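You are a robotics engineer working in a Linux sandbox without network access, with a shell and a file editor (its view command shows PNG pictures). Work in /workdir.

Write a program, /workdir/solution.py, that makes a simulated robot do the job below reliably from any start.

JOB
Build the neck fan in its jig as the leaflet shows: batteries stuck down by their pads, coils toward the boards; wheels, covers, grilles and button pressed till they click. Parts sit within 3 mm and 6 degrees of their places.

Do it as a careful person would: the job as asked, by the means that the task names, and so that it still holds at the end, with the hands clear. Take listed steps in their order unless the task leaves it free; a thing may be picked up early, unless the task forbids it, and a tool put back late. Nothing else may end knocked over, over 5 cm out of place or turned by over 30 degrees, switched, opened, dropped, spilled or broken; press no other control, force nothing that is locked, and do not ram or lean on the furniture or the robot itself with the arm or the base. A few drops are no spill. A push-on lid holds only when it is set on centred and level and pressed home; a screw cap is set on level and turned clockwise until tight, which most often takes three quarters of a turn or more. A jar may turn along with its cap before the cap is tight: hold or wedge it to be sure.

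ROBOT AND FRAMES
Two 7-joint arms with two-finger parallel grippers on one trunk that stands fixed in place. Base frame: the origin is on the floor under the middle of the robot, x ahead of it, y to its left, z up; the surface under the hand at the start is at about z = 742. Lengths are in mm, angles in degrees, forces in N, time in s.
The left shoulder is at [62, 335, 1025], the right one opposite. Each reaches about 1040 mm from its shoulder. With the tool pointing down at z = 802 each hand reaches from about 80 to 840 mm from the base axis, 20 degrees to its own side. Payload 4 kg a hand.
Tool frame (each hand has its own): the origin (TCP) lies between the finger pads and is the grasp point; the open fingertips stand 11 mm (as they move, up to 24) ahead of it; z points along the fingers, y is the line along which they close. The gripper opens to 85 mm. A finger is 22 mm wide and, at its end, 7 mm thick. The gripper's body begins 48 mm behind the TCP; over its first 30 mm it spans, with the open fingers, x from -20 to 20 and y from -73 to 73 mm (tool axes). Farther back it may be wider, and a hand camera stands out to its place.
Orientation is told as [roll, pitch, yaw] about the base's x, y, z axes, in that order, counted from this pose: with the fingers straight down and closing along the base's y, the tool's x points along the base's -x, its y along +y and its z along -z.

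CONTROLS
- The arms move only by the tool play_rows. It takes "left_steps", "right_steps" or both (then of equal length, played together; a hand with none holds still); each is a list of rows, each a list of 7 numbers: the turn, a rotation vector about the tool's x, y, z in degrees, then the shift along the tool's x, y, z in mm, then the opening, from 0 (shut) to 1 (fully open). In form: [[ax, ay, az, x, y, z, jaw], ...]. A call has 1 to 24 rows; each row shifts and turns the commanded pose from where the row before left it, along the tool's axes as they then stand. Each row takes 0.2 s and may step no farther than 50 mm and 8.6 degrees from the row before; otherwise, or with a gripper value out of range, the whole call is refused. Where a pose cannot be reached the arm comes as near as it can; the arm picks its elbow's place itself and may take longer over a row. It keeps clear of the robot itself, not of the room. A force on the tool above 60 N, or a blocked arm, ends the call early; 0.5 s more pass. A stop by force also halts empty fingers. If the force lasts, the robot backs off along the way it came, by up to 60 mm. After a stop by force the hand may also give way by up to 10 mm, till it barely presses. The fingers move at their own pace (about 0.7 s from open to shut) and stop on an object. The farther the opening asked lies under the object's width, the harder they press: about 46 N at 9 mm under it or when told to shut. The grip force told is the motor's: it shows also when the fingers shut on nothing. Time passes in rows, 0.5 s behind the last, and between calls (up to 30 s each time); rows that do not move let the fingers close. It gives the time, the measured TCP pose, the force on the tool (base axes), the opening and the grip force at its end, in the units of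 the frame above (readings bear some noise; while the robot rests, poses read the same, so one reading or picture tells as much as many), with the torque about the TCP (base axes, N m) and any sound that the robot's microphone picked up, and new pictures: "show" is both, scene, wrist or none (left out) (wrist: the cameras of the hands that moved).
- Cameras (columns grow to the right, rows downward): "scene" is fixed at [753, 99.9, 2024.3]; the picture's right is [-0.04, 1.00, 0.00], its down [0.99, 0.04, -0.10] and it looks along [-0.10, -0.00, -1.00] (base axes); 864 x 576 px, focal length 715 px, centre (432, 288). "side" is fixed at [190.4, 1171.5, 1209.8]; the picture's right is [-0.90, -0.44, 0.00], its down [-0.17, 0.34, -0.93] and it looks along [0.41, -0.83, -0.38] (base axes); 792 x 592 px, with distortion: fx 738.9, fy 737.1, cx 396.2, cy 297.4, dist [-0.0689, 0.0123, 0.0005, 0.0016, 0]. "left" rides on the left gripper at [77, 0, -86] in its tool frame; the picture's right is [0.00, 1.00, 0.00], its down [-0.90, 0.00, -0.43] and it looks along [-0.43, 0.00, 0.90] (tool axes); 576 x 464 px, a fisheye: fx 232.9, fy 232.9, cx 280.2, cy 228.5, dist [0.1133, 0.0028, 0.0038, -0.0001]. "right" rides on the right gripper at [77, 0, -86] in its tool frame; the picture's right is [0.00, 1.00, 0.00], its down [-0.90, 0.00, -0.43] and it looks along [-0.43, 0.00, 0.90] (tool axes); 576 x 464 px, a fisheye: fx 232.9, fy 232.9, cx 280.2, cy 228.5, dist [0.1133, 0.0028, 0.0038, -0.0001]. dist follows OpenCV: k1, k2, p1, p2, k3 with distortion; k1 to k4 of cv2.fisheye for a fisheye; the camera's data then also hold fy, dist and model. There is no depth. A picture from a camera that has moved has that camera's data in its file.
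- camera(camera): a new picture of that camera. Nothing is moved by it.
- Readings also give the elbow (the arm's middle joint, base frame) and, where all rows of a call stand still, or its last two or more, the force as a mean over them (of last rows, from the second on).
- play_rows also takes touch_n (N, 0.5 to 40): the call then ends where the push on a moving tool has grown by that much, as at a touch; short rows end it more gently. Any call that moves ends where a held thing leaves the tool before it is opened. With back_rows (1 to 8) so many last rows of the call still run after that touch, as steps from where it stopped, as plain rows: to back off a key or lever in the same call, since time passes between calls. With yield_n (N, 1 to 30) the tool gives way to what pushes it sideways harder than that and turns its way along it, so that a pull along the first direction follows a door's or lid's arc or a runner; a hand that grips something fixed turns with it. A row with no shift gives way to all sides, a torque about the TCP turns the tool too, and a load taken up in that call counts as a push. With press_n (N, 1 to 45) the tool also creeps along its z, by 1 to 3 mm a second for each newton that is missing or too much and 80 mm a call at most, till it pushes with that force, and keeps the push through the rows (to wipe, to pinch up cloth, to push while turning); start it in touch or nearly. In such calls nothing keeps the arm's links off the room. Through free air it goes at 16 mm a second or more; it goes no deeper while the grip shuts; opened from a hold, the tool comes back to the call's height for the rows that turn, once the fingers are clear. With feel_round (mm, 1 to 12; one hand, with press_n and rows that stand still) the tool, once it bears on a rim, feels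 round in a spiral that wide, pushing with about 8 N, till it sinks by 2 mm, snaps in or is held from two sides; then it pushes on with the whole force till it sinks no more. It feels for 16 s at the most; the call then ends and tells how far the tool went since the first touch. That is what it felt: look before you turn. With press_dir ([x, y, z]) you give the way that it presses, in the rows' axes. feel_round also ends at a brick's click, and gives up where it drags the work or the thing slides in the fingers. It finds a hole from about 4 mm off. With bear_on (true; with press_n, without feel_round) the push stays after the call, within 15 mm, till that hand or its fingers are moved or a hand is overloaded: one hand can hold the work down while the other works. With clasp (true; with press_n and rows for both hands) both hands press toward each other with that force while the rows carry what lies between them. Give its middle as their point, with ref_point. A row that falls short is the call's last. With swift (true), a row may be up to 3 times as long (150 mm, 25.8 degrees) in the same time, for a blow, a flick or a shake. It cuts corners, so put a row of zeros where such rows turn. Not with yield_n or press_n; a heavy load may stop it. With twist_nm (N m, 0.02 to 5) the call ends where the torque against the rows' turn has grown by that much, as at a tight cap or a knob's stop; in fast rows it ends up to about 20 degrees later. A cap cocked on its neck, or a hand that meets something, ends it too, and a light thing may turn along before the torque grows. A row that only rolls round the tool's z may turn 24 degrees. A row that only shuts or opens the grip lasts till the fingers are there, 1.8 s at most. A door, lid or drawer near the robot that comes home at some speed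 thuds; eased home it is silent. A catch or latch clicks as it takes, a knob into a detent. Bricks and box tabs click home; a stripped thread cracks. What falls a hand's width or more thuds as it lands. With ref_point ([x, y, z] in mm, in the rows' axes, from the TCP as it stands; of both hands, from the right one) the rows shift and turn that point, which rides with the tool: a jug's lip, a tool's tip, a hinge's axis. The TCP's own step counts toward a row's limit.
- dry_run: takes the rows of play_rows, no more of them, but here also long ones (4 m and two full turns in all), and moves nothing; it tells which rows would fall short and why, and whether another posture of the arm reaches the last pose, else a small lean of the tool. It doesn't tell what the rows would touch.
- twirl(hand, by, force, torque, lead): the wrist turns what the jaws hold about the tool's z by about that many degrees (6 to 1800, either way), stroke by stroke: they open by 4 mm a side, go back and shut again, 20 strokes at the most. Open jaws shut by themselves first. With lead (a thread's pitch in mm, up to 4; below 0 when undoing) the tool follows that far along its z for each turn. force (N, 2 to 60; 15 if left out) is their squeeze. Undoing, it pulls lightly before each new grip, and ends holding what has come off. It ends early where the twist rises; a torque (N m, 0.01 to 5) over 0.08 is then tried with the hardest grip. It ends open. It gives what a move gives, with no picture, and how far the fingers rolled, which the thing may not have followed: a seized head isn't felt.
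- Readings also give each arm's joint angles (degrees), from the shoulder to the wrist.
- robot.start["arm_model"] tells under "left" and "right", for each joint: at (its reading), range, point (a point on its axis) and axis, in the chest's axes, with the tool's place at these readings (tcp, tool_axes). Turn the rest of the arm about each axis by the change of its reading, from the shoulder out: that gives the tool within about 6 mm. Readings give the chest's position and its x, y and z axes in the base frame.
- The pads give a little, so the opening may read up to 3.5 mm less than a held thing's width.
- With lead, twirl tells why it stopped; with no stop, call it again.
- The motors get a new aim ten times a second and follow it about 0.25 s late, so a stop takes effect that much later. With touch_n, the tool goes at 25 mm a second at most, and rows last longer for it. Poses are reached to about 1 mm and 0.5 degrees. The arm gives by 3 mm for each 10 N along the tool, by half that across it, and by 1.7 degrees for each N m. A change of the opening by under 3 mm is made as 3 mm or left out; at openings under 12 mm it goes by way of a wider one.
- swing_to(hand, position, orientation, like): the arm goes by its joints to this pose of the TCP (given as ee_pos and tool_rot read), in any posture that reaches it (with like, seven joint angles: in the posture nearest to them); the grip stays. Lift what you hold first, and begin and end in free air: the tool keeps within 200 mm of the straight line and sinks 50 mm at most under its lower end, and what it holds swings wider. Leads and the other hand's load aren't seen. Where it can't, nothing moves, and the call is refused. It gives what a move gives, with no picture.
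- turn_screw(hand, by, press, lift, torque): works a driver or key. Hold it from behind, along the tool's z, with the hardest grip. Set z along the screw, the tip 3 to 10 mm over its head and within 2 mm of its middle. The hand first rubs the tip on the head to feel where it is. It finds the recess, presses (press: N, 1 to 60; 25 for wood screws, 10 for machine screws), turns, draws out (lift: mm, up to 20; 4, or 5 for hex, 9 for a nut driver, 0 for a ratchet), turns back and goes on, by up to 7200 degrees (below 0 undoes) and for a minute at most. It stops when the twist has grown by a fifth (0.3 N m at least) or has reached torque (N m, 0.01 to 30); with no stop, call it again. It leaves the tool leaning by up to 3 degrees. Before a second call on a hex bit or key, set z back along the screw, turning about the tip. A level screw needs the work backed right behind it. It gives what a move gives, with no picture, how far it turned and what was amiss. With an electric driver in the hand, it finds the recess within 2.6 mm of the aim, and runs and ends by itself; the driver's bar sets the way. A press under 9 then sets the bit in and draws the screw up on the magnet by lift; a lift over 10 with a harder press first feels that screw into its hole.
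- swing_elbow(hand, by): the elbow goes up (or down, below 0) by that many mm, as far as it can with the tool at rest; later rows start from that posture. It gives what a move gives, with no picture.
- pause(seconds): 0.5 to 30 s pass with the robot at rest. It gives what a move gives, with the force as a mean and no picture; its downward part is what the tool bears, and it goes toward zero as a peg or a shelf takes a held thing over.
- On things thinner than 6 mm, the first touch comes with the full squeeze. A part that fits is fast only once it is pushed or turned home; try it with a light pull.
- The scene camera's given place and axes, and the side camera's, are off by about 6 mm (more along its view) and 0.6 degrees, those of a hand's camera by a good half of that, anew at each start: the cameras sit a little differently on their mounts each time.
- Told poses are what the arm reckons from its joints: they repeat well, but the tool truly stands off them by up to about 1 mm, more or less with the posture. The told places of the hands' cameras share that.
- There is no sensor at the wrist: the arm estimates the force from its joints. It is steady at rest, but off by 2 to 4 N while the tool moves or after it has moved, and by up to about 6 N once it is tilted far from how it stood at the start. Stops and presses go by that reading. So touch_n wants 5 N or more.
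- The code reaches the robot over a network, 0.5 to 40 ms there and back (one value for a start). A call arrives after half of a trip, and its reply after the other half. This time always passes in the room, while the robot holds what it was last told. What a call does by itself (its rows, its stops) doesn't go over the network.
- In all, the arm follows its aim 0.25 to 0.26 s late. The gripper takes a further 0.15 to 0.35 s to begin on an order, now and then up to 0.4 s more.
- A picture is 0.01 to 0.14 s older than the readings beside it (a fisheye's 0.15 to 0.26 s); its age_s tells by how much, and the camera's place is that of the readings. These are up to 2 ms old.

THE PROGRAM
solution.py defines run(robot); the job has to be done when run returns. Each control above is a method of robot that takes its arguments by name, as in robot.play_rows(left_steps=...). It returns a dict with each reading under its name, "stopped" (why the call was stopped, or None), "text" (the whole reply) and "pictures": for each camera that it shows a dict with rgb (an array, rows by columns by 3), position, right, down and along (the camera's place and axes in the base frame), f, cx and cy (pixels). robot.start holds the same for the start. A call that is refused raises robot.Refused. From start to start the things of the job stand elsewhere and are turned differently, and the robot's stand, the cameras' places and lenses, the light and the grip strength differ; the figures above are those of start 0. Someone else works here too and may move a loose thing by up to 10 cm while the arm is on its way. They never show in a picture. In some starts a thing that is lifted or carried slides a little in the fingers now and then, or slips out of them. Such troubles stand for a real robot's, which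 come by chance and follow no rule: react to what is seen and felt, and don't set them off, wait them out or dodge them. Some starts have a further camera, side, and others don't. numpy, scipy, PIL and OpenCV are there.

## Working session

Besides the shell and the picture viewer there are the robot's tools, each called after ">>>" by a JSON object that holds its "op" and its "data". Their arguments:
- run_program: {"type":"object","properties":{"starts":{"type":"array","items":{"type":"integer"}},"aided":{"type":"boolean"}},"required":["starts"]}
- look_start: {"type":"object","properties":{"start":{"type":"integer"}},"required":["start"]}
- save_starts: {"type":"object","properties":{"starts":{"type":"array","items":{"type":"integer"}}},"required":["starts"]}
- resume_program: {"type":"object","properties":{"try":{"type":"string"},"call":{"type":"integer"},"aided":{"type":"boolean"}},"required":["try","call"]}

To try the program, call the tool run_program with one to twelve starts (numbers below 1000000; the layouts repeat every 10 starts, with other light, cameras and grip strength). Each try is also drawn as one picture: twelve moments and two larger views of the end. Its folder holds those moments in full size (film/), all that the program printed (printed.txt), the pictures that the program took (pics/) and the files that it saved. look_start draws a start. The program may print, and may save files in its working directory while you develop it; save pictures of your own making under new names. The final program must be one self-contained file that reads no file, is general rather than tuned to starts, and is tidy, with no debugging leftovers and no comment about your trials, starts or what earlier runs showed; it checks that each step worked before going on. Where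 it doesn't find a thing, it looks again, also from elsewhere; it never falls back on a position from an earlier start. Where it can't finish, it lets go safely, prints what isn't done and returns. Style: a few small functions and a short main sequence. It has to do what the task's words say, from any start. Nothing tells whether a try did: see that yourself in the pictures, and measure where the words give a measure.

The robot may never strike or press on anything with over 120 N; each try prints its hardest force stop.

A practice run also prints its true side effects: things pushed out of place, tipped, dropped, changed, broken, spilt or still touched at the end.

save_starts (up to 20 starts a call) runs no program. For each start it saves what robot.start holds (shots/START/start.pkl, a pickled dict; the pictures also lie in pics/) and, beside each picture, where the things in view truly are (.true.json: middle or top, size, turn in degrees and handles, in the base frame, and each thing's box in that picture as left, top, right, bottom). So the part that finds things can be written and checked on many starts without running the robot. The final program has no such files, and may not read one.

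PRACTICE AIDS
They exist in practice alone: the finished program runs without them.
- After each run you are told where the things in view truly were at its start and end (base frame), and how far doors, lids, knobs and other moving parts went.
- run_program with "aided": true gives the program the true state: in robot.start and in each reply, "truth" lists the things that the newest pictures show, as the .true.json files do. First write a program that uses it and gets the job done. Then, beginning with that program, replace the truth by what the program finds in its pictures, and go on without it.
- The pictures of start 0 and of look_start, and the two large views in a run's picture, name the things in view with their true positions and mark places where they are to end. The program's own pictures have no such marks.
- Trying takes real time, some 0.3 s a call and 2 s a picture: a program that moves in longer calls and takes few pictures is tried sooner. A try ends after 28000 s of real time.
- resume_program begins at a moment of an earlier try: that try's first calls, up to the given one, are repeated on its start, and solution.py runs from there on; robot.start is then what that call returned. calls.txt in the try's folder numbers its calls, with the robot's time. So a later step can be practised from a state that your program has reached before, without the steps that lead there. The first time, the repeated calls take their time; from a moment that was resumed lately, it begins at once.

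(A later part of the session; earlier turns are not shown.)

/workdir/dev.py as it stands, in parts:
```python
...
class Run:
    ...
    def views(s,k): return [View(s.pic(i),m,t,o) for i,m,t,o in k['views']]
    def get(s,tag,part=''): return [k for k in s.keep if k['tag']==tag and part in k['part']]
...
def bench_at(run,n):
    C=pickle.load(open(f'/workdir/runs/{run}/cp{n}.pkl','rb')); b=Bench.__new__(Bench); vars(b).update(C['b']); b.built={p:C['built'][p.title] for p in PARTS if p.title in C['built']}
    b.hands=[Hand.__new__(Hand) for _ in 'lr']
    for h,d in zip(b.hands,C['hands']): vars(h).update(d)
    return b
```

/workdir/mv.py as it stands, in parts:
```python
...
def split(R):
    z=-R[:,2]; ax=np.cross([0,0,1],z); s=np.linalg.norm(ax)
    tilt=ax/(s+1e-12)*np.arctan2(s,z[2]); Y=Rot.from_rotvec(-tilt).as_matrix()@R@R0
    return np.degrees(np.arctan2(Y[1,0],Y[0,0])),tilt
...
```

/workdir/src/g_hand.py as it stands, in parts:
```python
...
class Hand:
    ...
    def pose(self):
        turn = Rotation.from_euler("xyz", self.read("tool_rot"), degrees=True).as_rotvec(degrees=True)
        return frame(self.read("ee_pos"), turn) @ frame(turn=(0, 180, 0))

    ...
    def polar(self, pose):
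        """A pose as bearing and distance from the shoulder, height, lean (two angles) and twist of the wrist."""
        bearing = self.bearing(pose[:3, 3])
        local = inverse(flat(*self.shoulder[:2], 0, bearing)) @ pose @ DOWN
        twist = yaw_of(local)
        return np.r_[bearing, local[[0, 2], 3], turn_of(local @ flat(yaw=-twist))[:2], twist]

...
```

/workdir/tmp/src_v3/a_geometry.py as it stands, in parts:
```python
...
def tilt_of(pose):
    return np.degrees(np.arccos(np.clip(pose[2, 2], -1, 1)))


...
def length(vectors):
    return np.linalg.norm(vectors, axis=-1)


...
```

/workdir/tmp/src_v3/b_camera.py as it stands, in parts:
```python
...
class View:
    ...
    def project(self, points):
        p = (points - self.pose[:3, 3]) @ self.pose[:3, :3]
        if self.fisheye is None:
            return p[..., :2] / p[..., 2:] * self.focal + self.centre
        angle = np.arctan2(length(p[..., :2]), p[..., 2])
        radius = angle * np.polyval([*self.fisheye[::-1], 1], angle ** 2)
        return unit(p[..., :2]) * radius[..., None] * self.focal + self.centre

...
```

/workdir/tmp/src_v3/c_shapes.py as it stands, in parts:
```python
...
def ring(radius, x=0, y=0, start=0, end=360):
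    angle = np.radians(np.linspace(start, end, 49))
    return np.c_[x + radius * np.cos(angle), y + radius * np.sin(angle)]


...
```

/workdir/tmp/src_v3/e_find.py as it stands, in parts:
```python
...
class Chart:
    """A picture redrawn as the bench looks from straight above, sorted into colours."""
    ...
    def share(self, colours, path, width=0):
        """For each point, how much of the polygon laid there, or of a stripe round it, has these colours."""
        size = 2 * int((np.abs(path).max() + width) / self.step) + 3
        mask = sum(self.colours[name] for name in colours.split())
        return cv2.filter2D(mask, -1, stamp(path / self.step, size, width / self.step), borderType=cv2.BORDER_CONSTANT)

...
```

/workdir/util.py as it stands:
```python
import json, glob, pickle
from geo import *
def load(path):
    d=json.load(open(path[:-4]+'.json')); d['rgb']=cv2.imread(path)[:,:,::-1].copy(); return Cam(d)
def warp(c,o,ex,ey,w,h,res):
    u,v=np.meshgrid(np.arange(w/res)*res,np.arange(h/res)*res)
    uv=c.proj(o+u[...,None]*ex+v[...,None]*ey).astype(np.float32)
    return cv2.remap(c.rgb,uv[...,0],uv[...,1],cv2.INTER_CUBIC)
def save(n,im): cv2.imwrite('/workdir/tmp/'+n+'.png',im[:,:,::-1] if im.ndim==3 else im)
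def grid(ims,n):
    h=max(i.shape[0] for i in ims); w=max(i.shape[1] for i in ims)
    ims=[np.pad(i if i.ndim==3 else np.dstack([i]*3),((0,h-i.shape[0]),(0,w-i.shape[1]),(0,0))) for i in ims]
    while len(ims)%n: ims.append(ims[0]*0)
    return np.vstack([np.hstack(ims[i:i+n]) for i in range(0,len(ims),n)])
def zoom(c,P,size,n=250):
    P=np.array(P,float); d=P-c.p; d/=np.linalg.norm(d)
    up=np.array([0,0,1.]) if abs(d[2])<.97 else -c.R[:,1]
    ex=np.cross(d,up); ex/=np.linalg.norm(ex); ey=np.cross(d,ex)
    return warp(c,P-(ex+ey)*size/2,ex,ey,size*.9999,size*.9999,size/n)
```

>>> {"op": "run_program", "data": {"starts": [12,17,19,15], "aided": true}}

```text
start 12: the program ran to its end; ended at 862 s after 450 calls; force stops 0; side effects: none; picture: runs/023_start12/film.png
truly, at the start (base frame, mm): left bare shell middle [651.0, 231.0, 755.0], turned -91.0 degrees; blower motor middle [380.0, 192.0, 751.0], turned 41.0 degrees; window plate middle [514.0, 421.0, 749.0], turned -79.0 degrees; padded battery middle [783.0, -432.0, 754.0], turned 64.0 degrees; charging board middle [812.0, 367.0, 749.0], turned 115.0 degrees; right bare shell middle [405.0, 48.0, 755.0], turned -166.0 degrees; blower motor middle [628.0, -125.0, 751.0], turned -77.0 degrees; window plate middle [716.0, -142.0, 749.0], turned 160.0 degrees; padded battery middle [628.0, -384.0, 754.0], turned 78.0 degrees; control board middle [874.0, -197.0, 749.0], turned -147.0 degrees; neck band middle [801.0, 494.0, 750.0], turned -87.0 degrees; blower wheel middle [890.0, 331.0, 750.0], turned 62.0 degrees; left shell cover middle [663.0, 335.0, 751.0], turned -86.0 degrees; blue intake grille middle [587.0, 442.0, 748.0], turned -15.0 degrees; blower wheel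 middle [462.0, -340.0, 750.0], turned 139.0 degrees; right shell cover middle [434.0, -206.0, 753.0], turned 116.0 degrees
truly, at the end (base frame, mm): left bare shell middle [651.0, 231.0, 755.0], turned -91.0 degrees; blower motor middle [380.0, 192.0, 751.0], turned 41.0 degrees; window plate middle [514.0, 421.0, 749.0], turned -79.0 degrees; padded battery middle [586.0, -240.0, 753.0], turned 10.0 degrees; charging board middle [811.0, 367.0, 749.0], turned 115.0 degrees; right bare shell middle [405.0, 48.0, 755.0], turned -166.0 degrees; blower motor middle [627.0, -125.0, 751.0], turned -77.0 degrees; window plate middle [716.0, -142.0, 749.0], turned 160.0 degrees; padded battery middle [439.0, 224.0, 753.0], turned -154.0 degrees; control board middle [874.0, -197.0, 749.0], turned -147.0 degrees; neck band middle [801.0, 494.0, 750.0], turned -87.0 degrees; blower wheel middle [890.0, 331.0, 750.0], turned 62.0 degrees; left shell cover middle [663.0, 335.0, 751.0], turned -86.0 degrees; blue intake grille middle [480.0, 481.0, 748.0], turned 12.0 degrees; blower wheel middle [394.0, -78.0, 764.0], turned -157.0 degrees; right shell cover middle [434.0, -206.0, 753.0], turned 116.0 degrees
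Not done: right button, right grille, left grille, right shell, left shell, right motor, left motor, right wheel, left wheel, right window plate, left window plate, right battery, left battery, right board, left board, neck band, right cover, left cover

start 17: the program ran to its end; ended at 1046 s after 559 calls; force stops 0; side effects: none; picture: runs/023_start17/film.png
truly, at the start (base frame, mm): left bare shell middle [560.0, 189.0, 744.0], turned 100.0 degrees; blower motor middle [493.0, 486.0, 740.0], turned -47.0 degrees; window plate middle [641.0, 476.0, 738.0], turned 3.0 degrees; padded battery middle [466.0, -243.0, 743.0], turned -165.0 degrees; charging board middle [523.0, 422.0, 738.0], turned 10.0 degrees; right bare shell middle [499.0, -471.0, 744.0], turned -143.0 degrees; blower motor middle [825.0, -302.0, 740.0], turned 23.0 degrees; window plate middle [565.0, -323.0, 738.0], turned -100.0 degrees; padded battery middle [806.0, -484.0, 743.0], turned 108.0 degrees; control board middle [688.0, -434.0, 738.0], turned 110.0 degrees; neck band middle [905.0, 474.0, 739.0], turned -133.0 degrees; blower wheel middle [728.0, 276.0, 739.0], turned 109.0 degrees; left shell cover middle [580.0, 324.0, 741.0], turned -69.0 degrees; blue intake grille middle [765.0, 422.0, 738.0], turned -68.0 degrees; blower wheel middle [419.0, 48.0, 739.0], turned 110.0 degrees; right shell cover middle [702.0, -204.0, 742.0], turned 157.0 degrees
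truly, at the end (base frame, mm): 
Not done: right button, right grille, left grille, right shell, left shell, right motor, left motor, right wheel, left wheel, right window plate, left window plate, right battery, left battery, right board, left board, neck band, right cover, left cover

start 19: the program ran to its end; ended at 998 s after 535 calls; force stops 0; side effects: none; picture: runs/023_start19/film.png
truly, at the start (base frame, mm): left bare shell middle [668.0, 287.0, 754.0], turned -89.0 degrees; blower motor middle [528.0, 406.0, 750.0], turned 20.0 degrees; window plate middle [633.0, 518.0, 748.0], turned -173.0 degrees; padded battery middle [540.0, -274.0, 753.0], turned 135.0 degrees; charging board middle [527.0, 278.0, 748.0], turned 153.0 degrees; right bare shell middle [741.0, -61.0, 754.0], turned -85.0 degrees; blower motor middle [557.0, -81.0, 750.0], turned 151.0 degrees; window plate middle [560.0, -397.0, 748.0], turned -30.0 degrees; padded battery middle [765.0, -366.0, 753.0], turned -107.0 degrees; control board middle [699.0, -327.0, 748.0], turned -131.0 degrees; neck band middle [830.0, 543.0, 749.0], turned 152.0 degrees; blower wheel middle [705.0, 593.0, 750.0], turned 6.0 degrees; left shell cover middle [713.0, 396.0, 751.0], turned -92.0 degrees; blue intake grille middle [477.0, 523.0, 748.0], turned -18.0 degrees; blower wheel middle [487.0, 32.0, 750.0], turned 85.0 degrees; right shell cover middle [683.0, -170.0, 752.0], turned -93.0 degrees
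truly, at the end (base frame, mm): 
Not done: right button, right grille, left grille, right shell, left shell, right motor, left motor, right wheel, left wheel, right window plate, left window plate, right battery, left battery, right board, left board, neck band, right cover, left cover

start 15: the program ran to its end; ended at 1044 s after 571 calls; force stops 0; side effects: none; picture: runs/023_start15/film.png
truly, at the start (base frame, mm): left bare shell middle [393.0, 328.0, 755.0], turned 94.0 degrees; blower motor middle [660.0, 410.0, 750.0], turned -39.0 degrees; window plate middle [813.0, 596.0, 748.0], turned -64.0 degrees; padded battery middle [442.0, -212.0, 753.0], turned -149.0 degrees; charging board middle [324.0, 549.0, 748.0], turned -62.0 degrees; right bare shell middle [590.0, -28.0, 755.0], turned -90.0 degrees; blower motor middle [489.0, -223.0, 750.0], turned -57.0 degrees; window plate middle [299.0, -28.0, 748.0], turned -62.0 degrees; padded battery middle [726.0, -63.0, 753.0], turned 101.0 degrees; control board middle [690.0, -301.0, 748.0], turned -54.0 degrees; neck band middle [797.0, 408.0, 750.0], turned -41.0 degrees; blower wheel middle [512.0, 677.0, 750.0], turned 132.0 degrees; left shell cover middle [466.0, 467.0, 751.0], turned 106.0 degrees; blue intake grille middle [735.0, 540.0, 748.0], turned 156.0 degrees; blower wheel middle [620.0, -198.0, 750.0], turned -91.0 degrees; right shell cover middle [590.0, -116.0, 753.0], turned -90.0 degrees
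truly, at the end (base frame, mm): left bare shell middle [393.0, 328.0, 755.0], turned 94.0 degrees; blower motor middle [381.0, -32.0, 750.0], turned -87.0 degrees; window plate middle [813.0, 596.0, 748.0], turned -64.0 degrees; padded battery middle [473.0, -295.0, 753.0], turned 154.0 degrees; charging board middle [324.0, 551.0, 748.0], turned -61.0 degrees; right bare shell middle [590.0, -28.0, 755.0], turned -90.0 degrees; blower motor middle [185.0, 772.0, 737.0], turned 89.0 degrees; window plate middle [299.0, -28.0, 748.0], turned -62.0 degrees; padded battery middle [427.0, -172.0, 753.0], turned -7.0 degrees; control board middle [690.0, -301.0, 748.0], turned -54.0 degrees; neck band middle [797.0, 408.0, 750.0], turned -41.0 degrees; blower wheel middle [512.0, 677.0, 750.0], turned 132.0 degrees; left shell cover middle [466.0, 467.0, 751.0], turned 106.0 degrees; blue intake grille middle [370.0, -101.0, 764.0], turned 126.0 degrees; blower wheel middle [620.0, -198.0, 750.0], turned -91.0 degrees; right shell cover middle [590.0, -116.0, 753.0], turned -90.0 degrees
Not done: right button, right grille, left grille, right shell, left shell, right motor, left motor, right wheel, left wheel, right window plate, left window plate, right battery, left battery, right board, left board, neck band, right cover, left cover
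```

```bash
cd /workdir && for s in 12 15; do grep -v "spots\|true held\|last look\|coil\|cal \|leaflet\|seen" runs/023_start$s/out.txt | cut -c1-175; done
```

```text
[49 104s] PART right button
[70 141s]   grasp right turn None pitch 50.0 cost 0 50.96 [-14.54 560.   771.51  38.72  10.04 -75.46]
[80 160s]   grip 12.7 36.6 [-0.1  -0.04  0.29  0.1   0.    0.  ] [ 1.5 -0.4 -2.1]
[84 173s]   set down [291.    52.15 750.95 -90.     0.   -91.71] [ 0.54 -0.35  8.24] [ 13.6  85.  -64.7  63.1  25.7  88.8 114.9]
[107 217s] PART right grille
[126 247s]   grasp right turn None pitch 50.0 cost 0 51.31 [-13.26 425.98 770.16  38.93   9.18 -76.74]
[132 259s]   TROUBLE it is no longer where it was
[132 259s] PART left grille
[152 292s]   grasp left turn None pitch 140.0 cost 0 140.37 [ 12.7  543.77 769.95 -29.4   27.12  47.3 ]
[161 308s]   grip 41.6 30.3 [-0.35  0.13 -0.49  0.14  0.   -0.08] [-3.  -3.5  6.1]
[164 317s]   set down [471.08 502.23 767.29  96.99 -56.    52.42] [-0.61  0.4   3.68] [  33.6   79.3   38.    80.1   19.5   72.4 -134.7]
[187 354s] PART right shell
[187 354s] PART left shell
[187 354s] PART right motor
[198 371s]   grasp right turn None pitch 124.29 cost 0 273.42 [  8.65 816.76 770.13  26.01 -30.05 -97.84]
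[205 387s]   TROUBLE it is no longer where it was
[205 387s] PART left motor
[226 425s]   grasp right turn None pitch 140.0 cost 0 140.98 [ 19.08 607.89 771.55  35.98  17.48 -64.08]
[237 447s]   grip 13.5 18.0 [-0.18  0.72  0.09 -0.27 -0.1   0.15] [ 2.4  0.7 -5.1]
[238 448s]   TROUBLE the fingers did not get hold of it
[238 448s] PART right wheel
[259 485s]   grasp right turn None pitch 140.0 cost 0 140.54 [ -1.43 409.95 770.36  -1.    39.99   1.43]
[270 505s]   grip 40.0 21.9 [ 0.15 -0.39  0.23 -0.2   0.1   0.  ] [ 1.   1.8 -3.4]
[272 512s]   STOP stopped in row 24 (right hand): the held thing left the tool; the commanded pose is now the measured one
[272 512s]   TROUBLE it slipped out of the fingers
[272 512s] PART left wheel
[272 512s] PART right window plate
[292 552s]   grasp right turn None pitch 140.0 cost 0 142.59 [ 15.4  681.78 768.99  39.8   -3.98 -95.71]
[304 575s]   grip 42.4 0.2 [-0.34 -0.28 -0.46 -0.17  0.2  -0.2 ] [ 0.7 -2.7 -3.6]
[305 576s]   TROUBLE the fingers did not get hold of it
[305 576s] PART left window plate
[305 576s] PART right battery
[324 617s]   grasp right turn None pitch -148.0 cost 0 273.98 [ -8.05 727.96 765.76 -10.16 -30.35 -18.5 ]
[334 636s]   grip 71.3 28.4 [-1.46  0.35 -0.08  0.04  0.1   0.09] [ 2.2 -1.5  0.5]
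[337 645s]   set down [ 583.06 -230.78  753.01   72.      0.     10.17] [-0.19 -0.7   1.24] [-24.9  63.5 -25.6  77.5 -17.2  57.6 -58.8]
[360 685s] PART left battery
[379 720s]   grasp right turn None pitch 36.0 cost 0 36.12 [ -5.45 570.46 764.98   2.68  23.85  -6.4 ]
[389 738s]   grip 70.7 28.7 [-0.16  0.42  0.43  0.13 -0.   -0.15] [ 1.2  0.  -0.4]
[393 751s]   set down [ 436.43  235.41  752.24  -60.      0.   -154.26] [-0.32 -0.22  1.35] [ 15.   77.1 -60.7  69.5  33.1  43.9  58.6]
[414 789s] PART right board
[425 810s]   TROUBLE the right board lies out of reach
[425 810s] PART left board
[437 836s]   grasp left turn None pitch 140.0 cost 0 144.26 [  3.49 748.77 771.19 -37.27 -14.51 111.28]
[447 855s]   grip 15.1 0.1 [ 0.48  0.08 -0.25 -0.19  0.1   0.02] [-3.4 -0.3  2.7]
[448 856s]   TROUBLE the fingers did not get hold of it
[448 856s] PART neck band
[448 856s] PART right cover
[448 856s] PART left cover
[450 862s] END real 674 cpu 28 pics 126
[49 101s] PART right button
[70 141s]   grasp right turn None pitch 140.0 cost 0 141.88 [  8.05 314.66 771.65  -4.84  39.71   6.95]
[80 160s]   grip 12.8 33.9 [-0.16  0.26 -0.13  0.11 -0.   -0.23] [-0.9 -1.3 -0.8]
[84 170s]   set down [ 346.91   82.01  754.     28.99 -108.18  -49.45] [  6.87 -20.65  39.23] [  87.    70.8    2.6   72.9   48.9   88.3 -143.4]
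[109 187s] PART right grille
[130 227s]   grasp right turn None pitch 50.0 cost 0 51.39 [  4.14 511.38 770.65  39.9   -2.89 -94.14]
[140 248s]   grip 41.2 30.5 [-0.5  -0.07 -0.28 -0.33 -0.1  -0.15] [-1.4 -2.9  1.5]
[144 262s]   set down [299.98 113.9  765.23 -90.     0.    62.11] [ 8.33 -4.52 49.97] [  93.1   56.2    9.9   81.4   37.1   70.8 -136.7]
[167 304s] PART left grille
[184 334s]   grasp left turn None pitch 140.0 cost 0 143.14 [ 18.   704.88 769.78 -39.13  -8.32 102.  ]
[193 349s]   grip 41.2 31.4 [-0.3   0.16 -0.32  0.11  0.2  -0.23] [1.9 0.5 3.2]
[199 371s]   set down [ 298.15 -138.92  767.07   96.99   56.    -93.34] [78.09 36.99 54.09] [  70.2   69.4  -27.4   69.6   69.6  100.2 -152.7]
[224 389s] PART right shell
[224 389s] PART left shell
[224 389s] PART right motor
[245 426s]   grasp right turn None pitch 140.0 cost 0 140.52 [ 13.18 448.4  771.64  27.37  29.17 -43.18]
[255 446s]   grip 14.0 12.8 [ 0.31  0.17 -0.22  0.06  0.    0.08] [-1.1  0.1  0.1]
[259 456s]   set down [380.54 179.86 755.81 -56.   -96.99  28.22] [-0.13  0.25 13.58] [  95.9   72.     9.5   86.    74.7   66.6 -155.1]
[283 503s] PART left motor
[302 535s]   grasp left turn None pitch 140.0 cost 0 141.04 [  8.47 608.44 771.15 -36.69  15.93  66.53]
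[311 551s]   grip 14.0 13.2 [ 0.4  -0.63  0.2  -0.24 -0.1   0.08] [ 1.5 -0.6  2.3]
[316 564s]   set down [ 268.12 -106.08  755.81  108.18  -28.99  -50.03] [72.37 27.94 66.83] [  94.1   62.3   14.5   78.9   37.8   77.  -135.9]
[339 604s] PART right wheel
[358 635s]   grasp right turn None pitch 140.0 cost 0 141.04 [ 14.04 576.72 770.71 -38.8    9.7   75.96]
[361 644s]   TROUBLE there is no room to set the right wheel down
[361 644s] PART left wheel
[361 644s] PART right window plate
[381 678s]   grasp left turn None pitch 140.0 cost 0 140.37 [-56.65 436.98 768.84  14.02  37.46 -20.52]
[401 713s]   grip 42.5 0.2 [-0.34  0.55 -0.31 -0.01 -0.   -0.13] [-0.2 -0.1 -0.7]
[402 714s]   TROUBLE the fingers did not get hold of it
[402 714s] PART left window plate
[402 714s] PART right battery
[423 758s]   grasp right turn None pitch 140.0 cost 0 141.53 [ 16.63 400.56 765.26  38.76   9.88 -75.7 ]
[434 780s]   grip 70.7 33.5 [ 0.93  0.16 -0.6   0.31 -0.1  -0.11] [-0.5 -0.7  0.8]
[437 789s]   set down [ 469.75 -304.65  759.69  112.     -0.    154.16] [ 0.47  0.04 11.29] [  42.    82.6   30.2   58.1   12.4  100.5 -140.3]
[461 831s] PART left battery
[479 869s]   grasp right turn None pitch 68.0 cost 0 69.76 [ 21.83 718.15 763.35  -1.45  -7.87 -10.47]
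[490 891s]   grip 70.7 33.1 [-0.16 -0.19 -0.51  0.14  0.1  -0.29] [1.5 0.4 0.7]
[494 900s]   set down [ 422.76 -196.13  752.02  -60.      0.     -8.69] [-0.18  0.49 10.37] [  57.    75.8   21.7   68.5   17.2   93.9 -146.6]
[518 944s] PART right board
[537 980s]   grasp right turn None pitch 148.0 cost 0 150.85 [  3.16 627.57 772.74 -27.04 -17.12 122.34]
[540 988s]   TROUBLE there is no room to set the right board down
[540 988s] PART left board
[559 1023s]   grasp left turn None pitch 140.0 cost 0 141.27 [ 39.53 352.03 771.17   7.73  39.25 -11.14]
[569 1039s]   grip 15.1 0.1 [ 0.08  0.08  0.52  0.07  0.1  -0.04] [ 0.5 -0.6  0.9]
[570 1040s]   TROUBLE the fingers did not get hold of it
[570 1040s] PART neck band
[570 1040s] PART right cover
[570 1040s] PART left cover
[571 1044s] END real 877 cpu 31 pics 160
```

```bash
cd /workdir && cat >> dev.py <<'EOF'
def crop(v,P,rad,n=200):
    c=v.project(np.array(P,float)); s=n/2/(rad/length(v.pose[:3,3]-P)*v.focal[0]*1.1)
    return cv2.warpAffine(v.rgb,np.array([[s,0,n/2-s*c[0]],[0,s,n/2-s*c[1]]]),(n,n),flags=cv2.INTER_CUBIC)
def truth_of(r,k):
    nm=k['part'].split()[-1]; nm={'right grille':'red intake','left grille':'blue intake','right board':'control','left board':'charging'}.get(k['part'],nm)
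    T=[t for i in k['views'][::-1] for t in (r.pics[i[0]]['truth'] or []) if nm in t['name']]
    return min(T,key=lambda t:length(t['centre']-k['pose'][:3,3])) if T else None
EOF
python3 - <<'EOF'
from dev import *
ims=[]
for name in ('023_start12','023_start15','023_start17','023_start19'):
    r=Run(name)
    for k in r.get('upright')*(name[-2:]=='19')+r.get('tumbled'):
        t=truth_of(r,k); nm=k['part'].split()[-1]
        if not t: print(name,k['part'],'none'); continue
        d=length(t['centre']-k['pose'][:3,3]).round()
        if k['tag']=='tumbled': print(name,k['part'],len(k['views']),t['centre'],'aim',round(tilt_of(k['pose'])),'tilt',t['tilt'],t.get('size'),round(k['extra'],1),d)
        if d>120 or nm not in ('button','grille','motor','plate') or (t['tilt']==0 and (k['tag']=='tumbled' or nm=='motor' or k['part']=='right grille')): continue
        row=[crop(v,t['centre'],dict(motor=16,button=14).get(nm,30),160) for v in r.views(k)]
        ims+=row+[row[0]*0]*(6-len(row))
save('tum',grid(ims,6))
EOF
```

```text
023_start12 right button none
023_start12 left grille 6 [480.0, 481.0, 748.0] aim 112 tilt 180 [42.0, 42.0, 9.0] 744.4 30.0
023_start12 right battery 6 [586.0, -240.0, 753.0] aim 72 tilt 72 [71.0, 18.0, 19.0] 744.4 10.0
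023_start12 left battery 5 [439.0, 224.0, 753.0] aim 60 tilt 90 [71.0, 18.0, 19.0] 744.4 12.0
023_start15 right button none
023_start15 right grille none
023_start15 left grille 6 [371.0, -102.0, 765.0] aim 112 tilt 90 [42.0, 42.0, 9.0] 744.2 82.0
023_start15 right motor 6 [384.0, 276.0, 726.0] aim 112 tilt 176 [20.0, 20.0, 14.0] 744.2 101.0
023_start15 left motor 6 [381.0, -32.0, 750.0] aim 112 tilt 0 [20.0, 20.0, 14.0] 744.2 135.0
023_start15 right battery 6 [473.0, -295.0, 753.0] aim 112 tilt 120 [71.0, 18.0, 19.0] 744.2 12.0
023_start15 left battery 6 [427.0, -172.0, 753.0] aim 60 tilt 150 [71.0, 18.0, 19.0] 744.2 25.0
023_start17 right button none
023_start17 right grille none
023_start17 left grille 6 [358.0, -203.0, 738.0] aim 112 tilt 180 [42.0, 42.0, 9.0] 734.0 28.0
023_start17 right motor 6 [488.0, 140.0, 740.0] aim 112 tilt 0 [20.0, 20.0, 14.0] 734.0 121.0
023_start17 right wheel none
023_start17 right battery none
023_start17 left battery none
023_start19 right button none
023_start19 right grille none
023_start19 right window plate none
023_start19 right battery none
023_start19 left battery none
023_start19 right board none
023_start19 left board none
023_start19 left grille 6 [419.0, 37.0, 748.0] aim 112 tilt 180 [42.0, 42.0, 9.0] 743.8 29.0
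023_start19 right motor 6 [287.0, -71.0, 724.0] aim 112 tilt 175 [20.0, 20.0, 14.0] 743.8 117.0
023_start19 left motor 6 [307.0, -16.0, 724.0] aim 112 tilt 175 [20.0, 20.0, 14.0] 743.8 112.0
023_start19 right wheel none
023_start19 right battery none
023_start19 left battery none
```

View /workdir/tmp/tum.png

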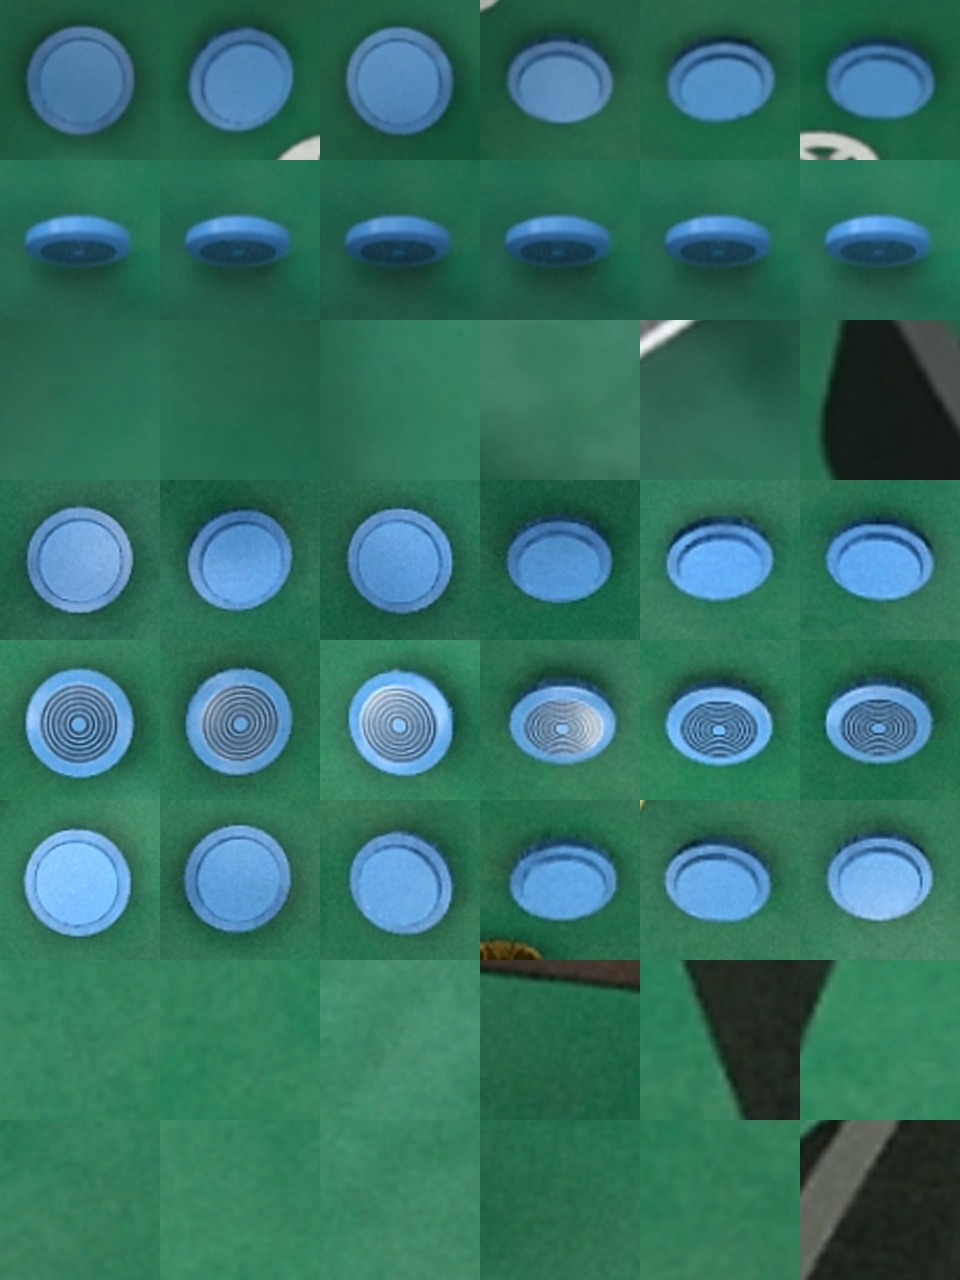

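```bash
cd /workdir && sed -n '195,203p' runs/023_start15/calls.txt | cut -c1-250; python3 - <<'EOF'
from dev import *
r=Run('023_start15'); k=r.get('tumbled','left grille')[0]
b=bench_at('023_start15',0)
for v in k['views']: print(b.hands[0].polar(v[2]))
ims=[]
for name in ('023_start12','023_start15','023_start17','023_start19'):
    r=Run(name)
    for k in r.get('upright','button')*(name[-2:]=='19')+r.get('tumbled','button')+r.get('tumbled','right grille')+r.get('upright','right window')*(name[-2:]=='19'):
        V=r.views(k); P=k['pose'][:3,3]+(0,0,5)
        if k['tag']=='tumbled':
            best=None
            for z in (5,20):
                ch=[Chart(v,(*P[:2],k['extra']+z),(120,120),1) for v in V[:3]]
                s=sum(c.share('red',ring(5))*(1-c.share('red',ring(12),3) if 'button' in k['part'] else c.share('red',ring(20))) for c in ch)
                if best is None or s.max()>best[0]: best=(s.max(),ch[0].points.reshape(-1,3)[s.argmax()])
            P=best[1]; print(name,k['part'],round(tilt_of(k['pose'])),best[0],P-k['pose'][:3,3])
        row=[crop(v,P,14 if 'button' in k['part'] else 30,130) for v in V]
        ims+=row+[row[0]*0]*(6-len(row))
save('tum',grid(ims,6))
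EOF
```

```text
195 355.5 s play_rows
196 360.3 s play_rows
197 361.0 s play_rows
198 368.3 s play_rows
199 371.3 s play_rows
200 372.4 s play_rows
201 373.1 s play_rows
202 374.4 s play_rows
203 375.4 s pause
[-56.65 531.52 818.8   60.36   1.51  93.77]
[-56.65 531.52 818.8   60.36   1.51  93.77]
[-56.65 531.52 818.8   60.37   1.41  93.67]
[-56.65 531.52 818.8   60.36   1.51  93.77]
[-56.65 531.52 818.8   60.36   1.51  93.77]
[-56.65 531.52 818.8   60.37   1.41  93.67]
023_start12 right button 90 2.9909022 [ 7.   0.  -1.5]
023_start15 right button 112 3.0 [ 20.   -30.    -4.77]
023_start15 right grille 90 2.9990635 [ 24. -14. -16.]
023_start17 right button 112 3.0 [-4.   16.   -4.77]
023_start17 right grille 90 1.0121498 [ 1. -3. -1.]
```

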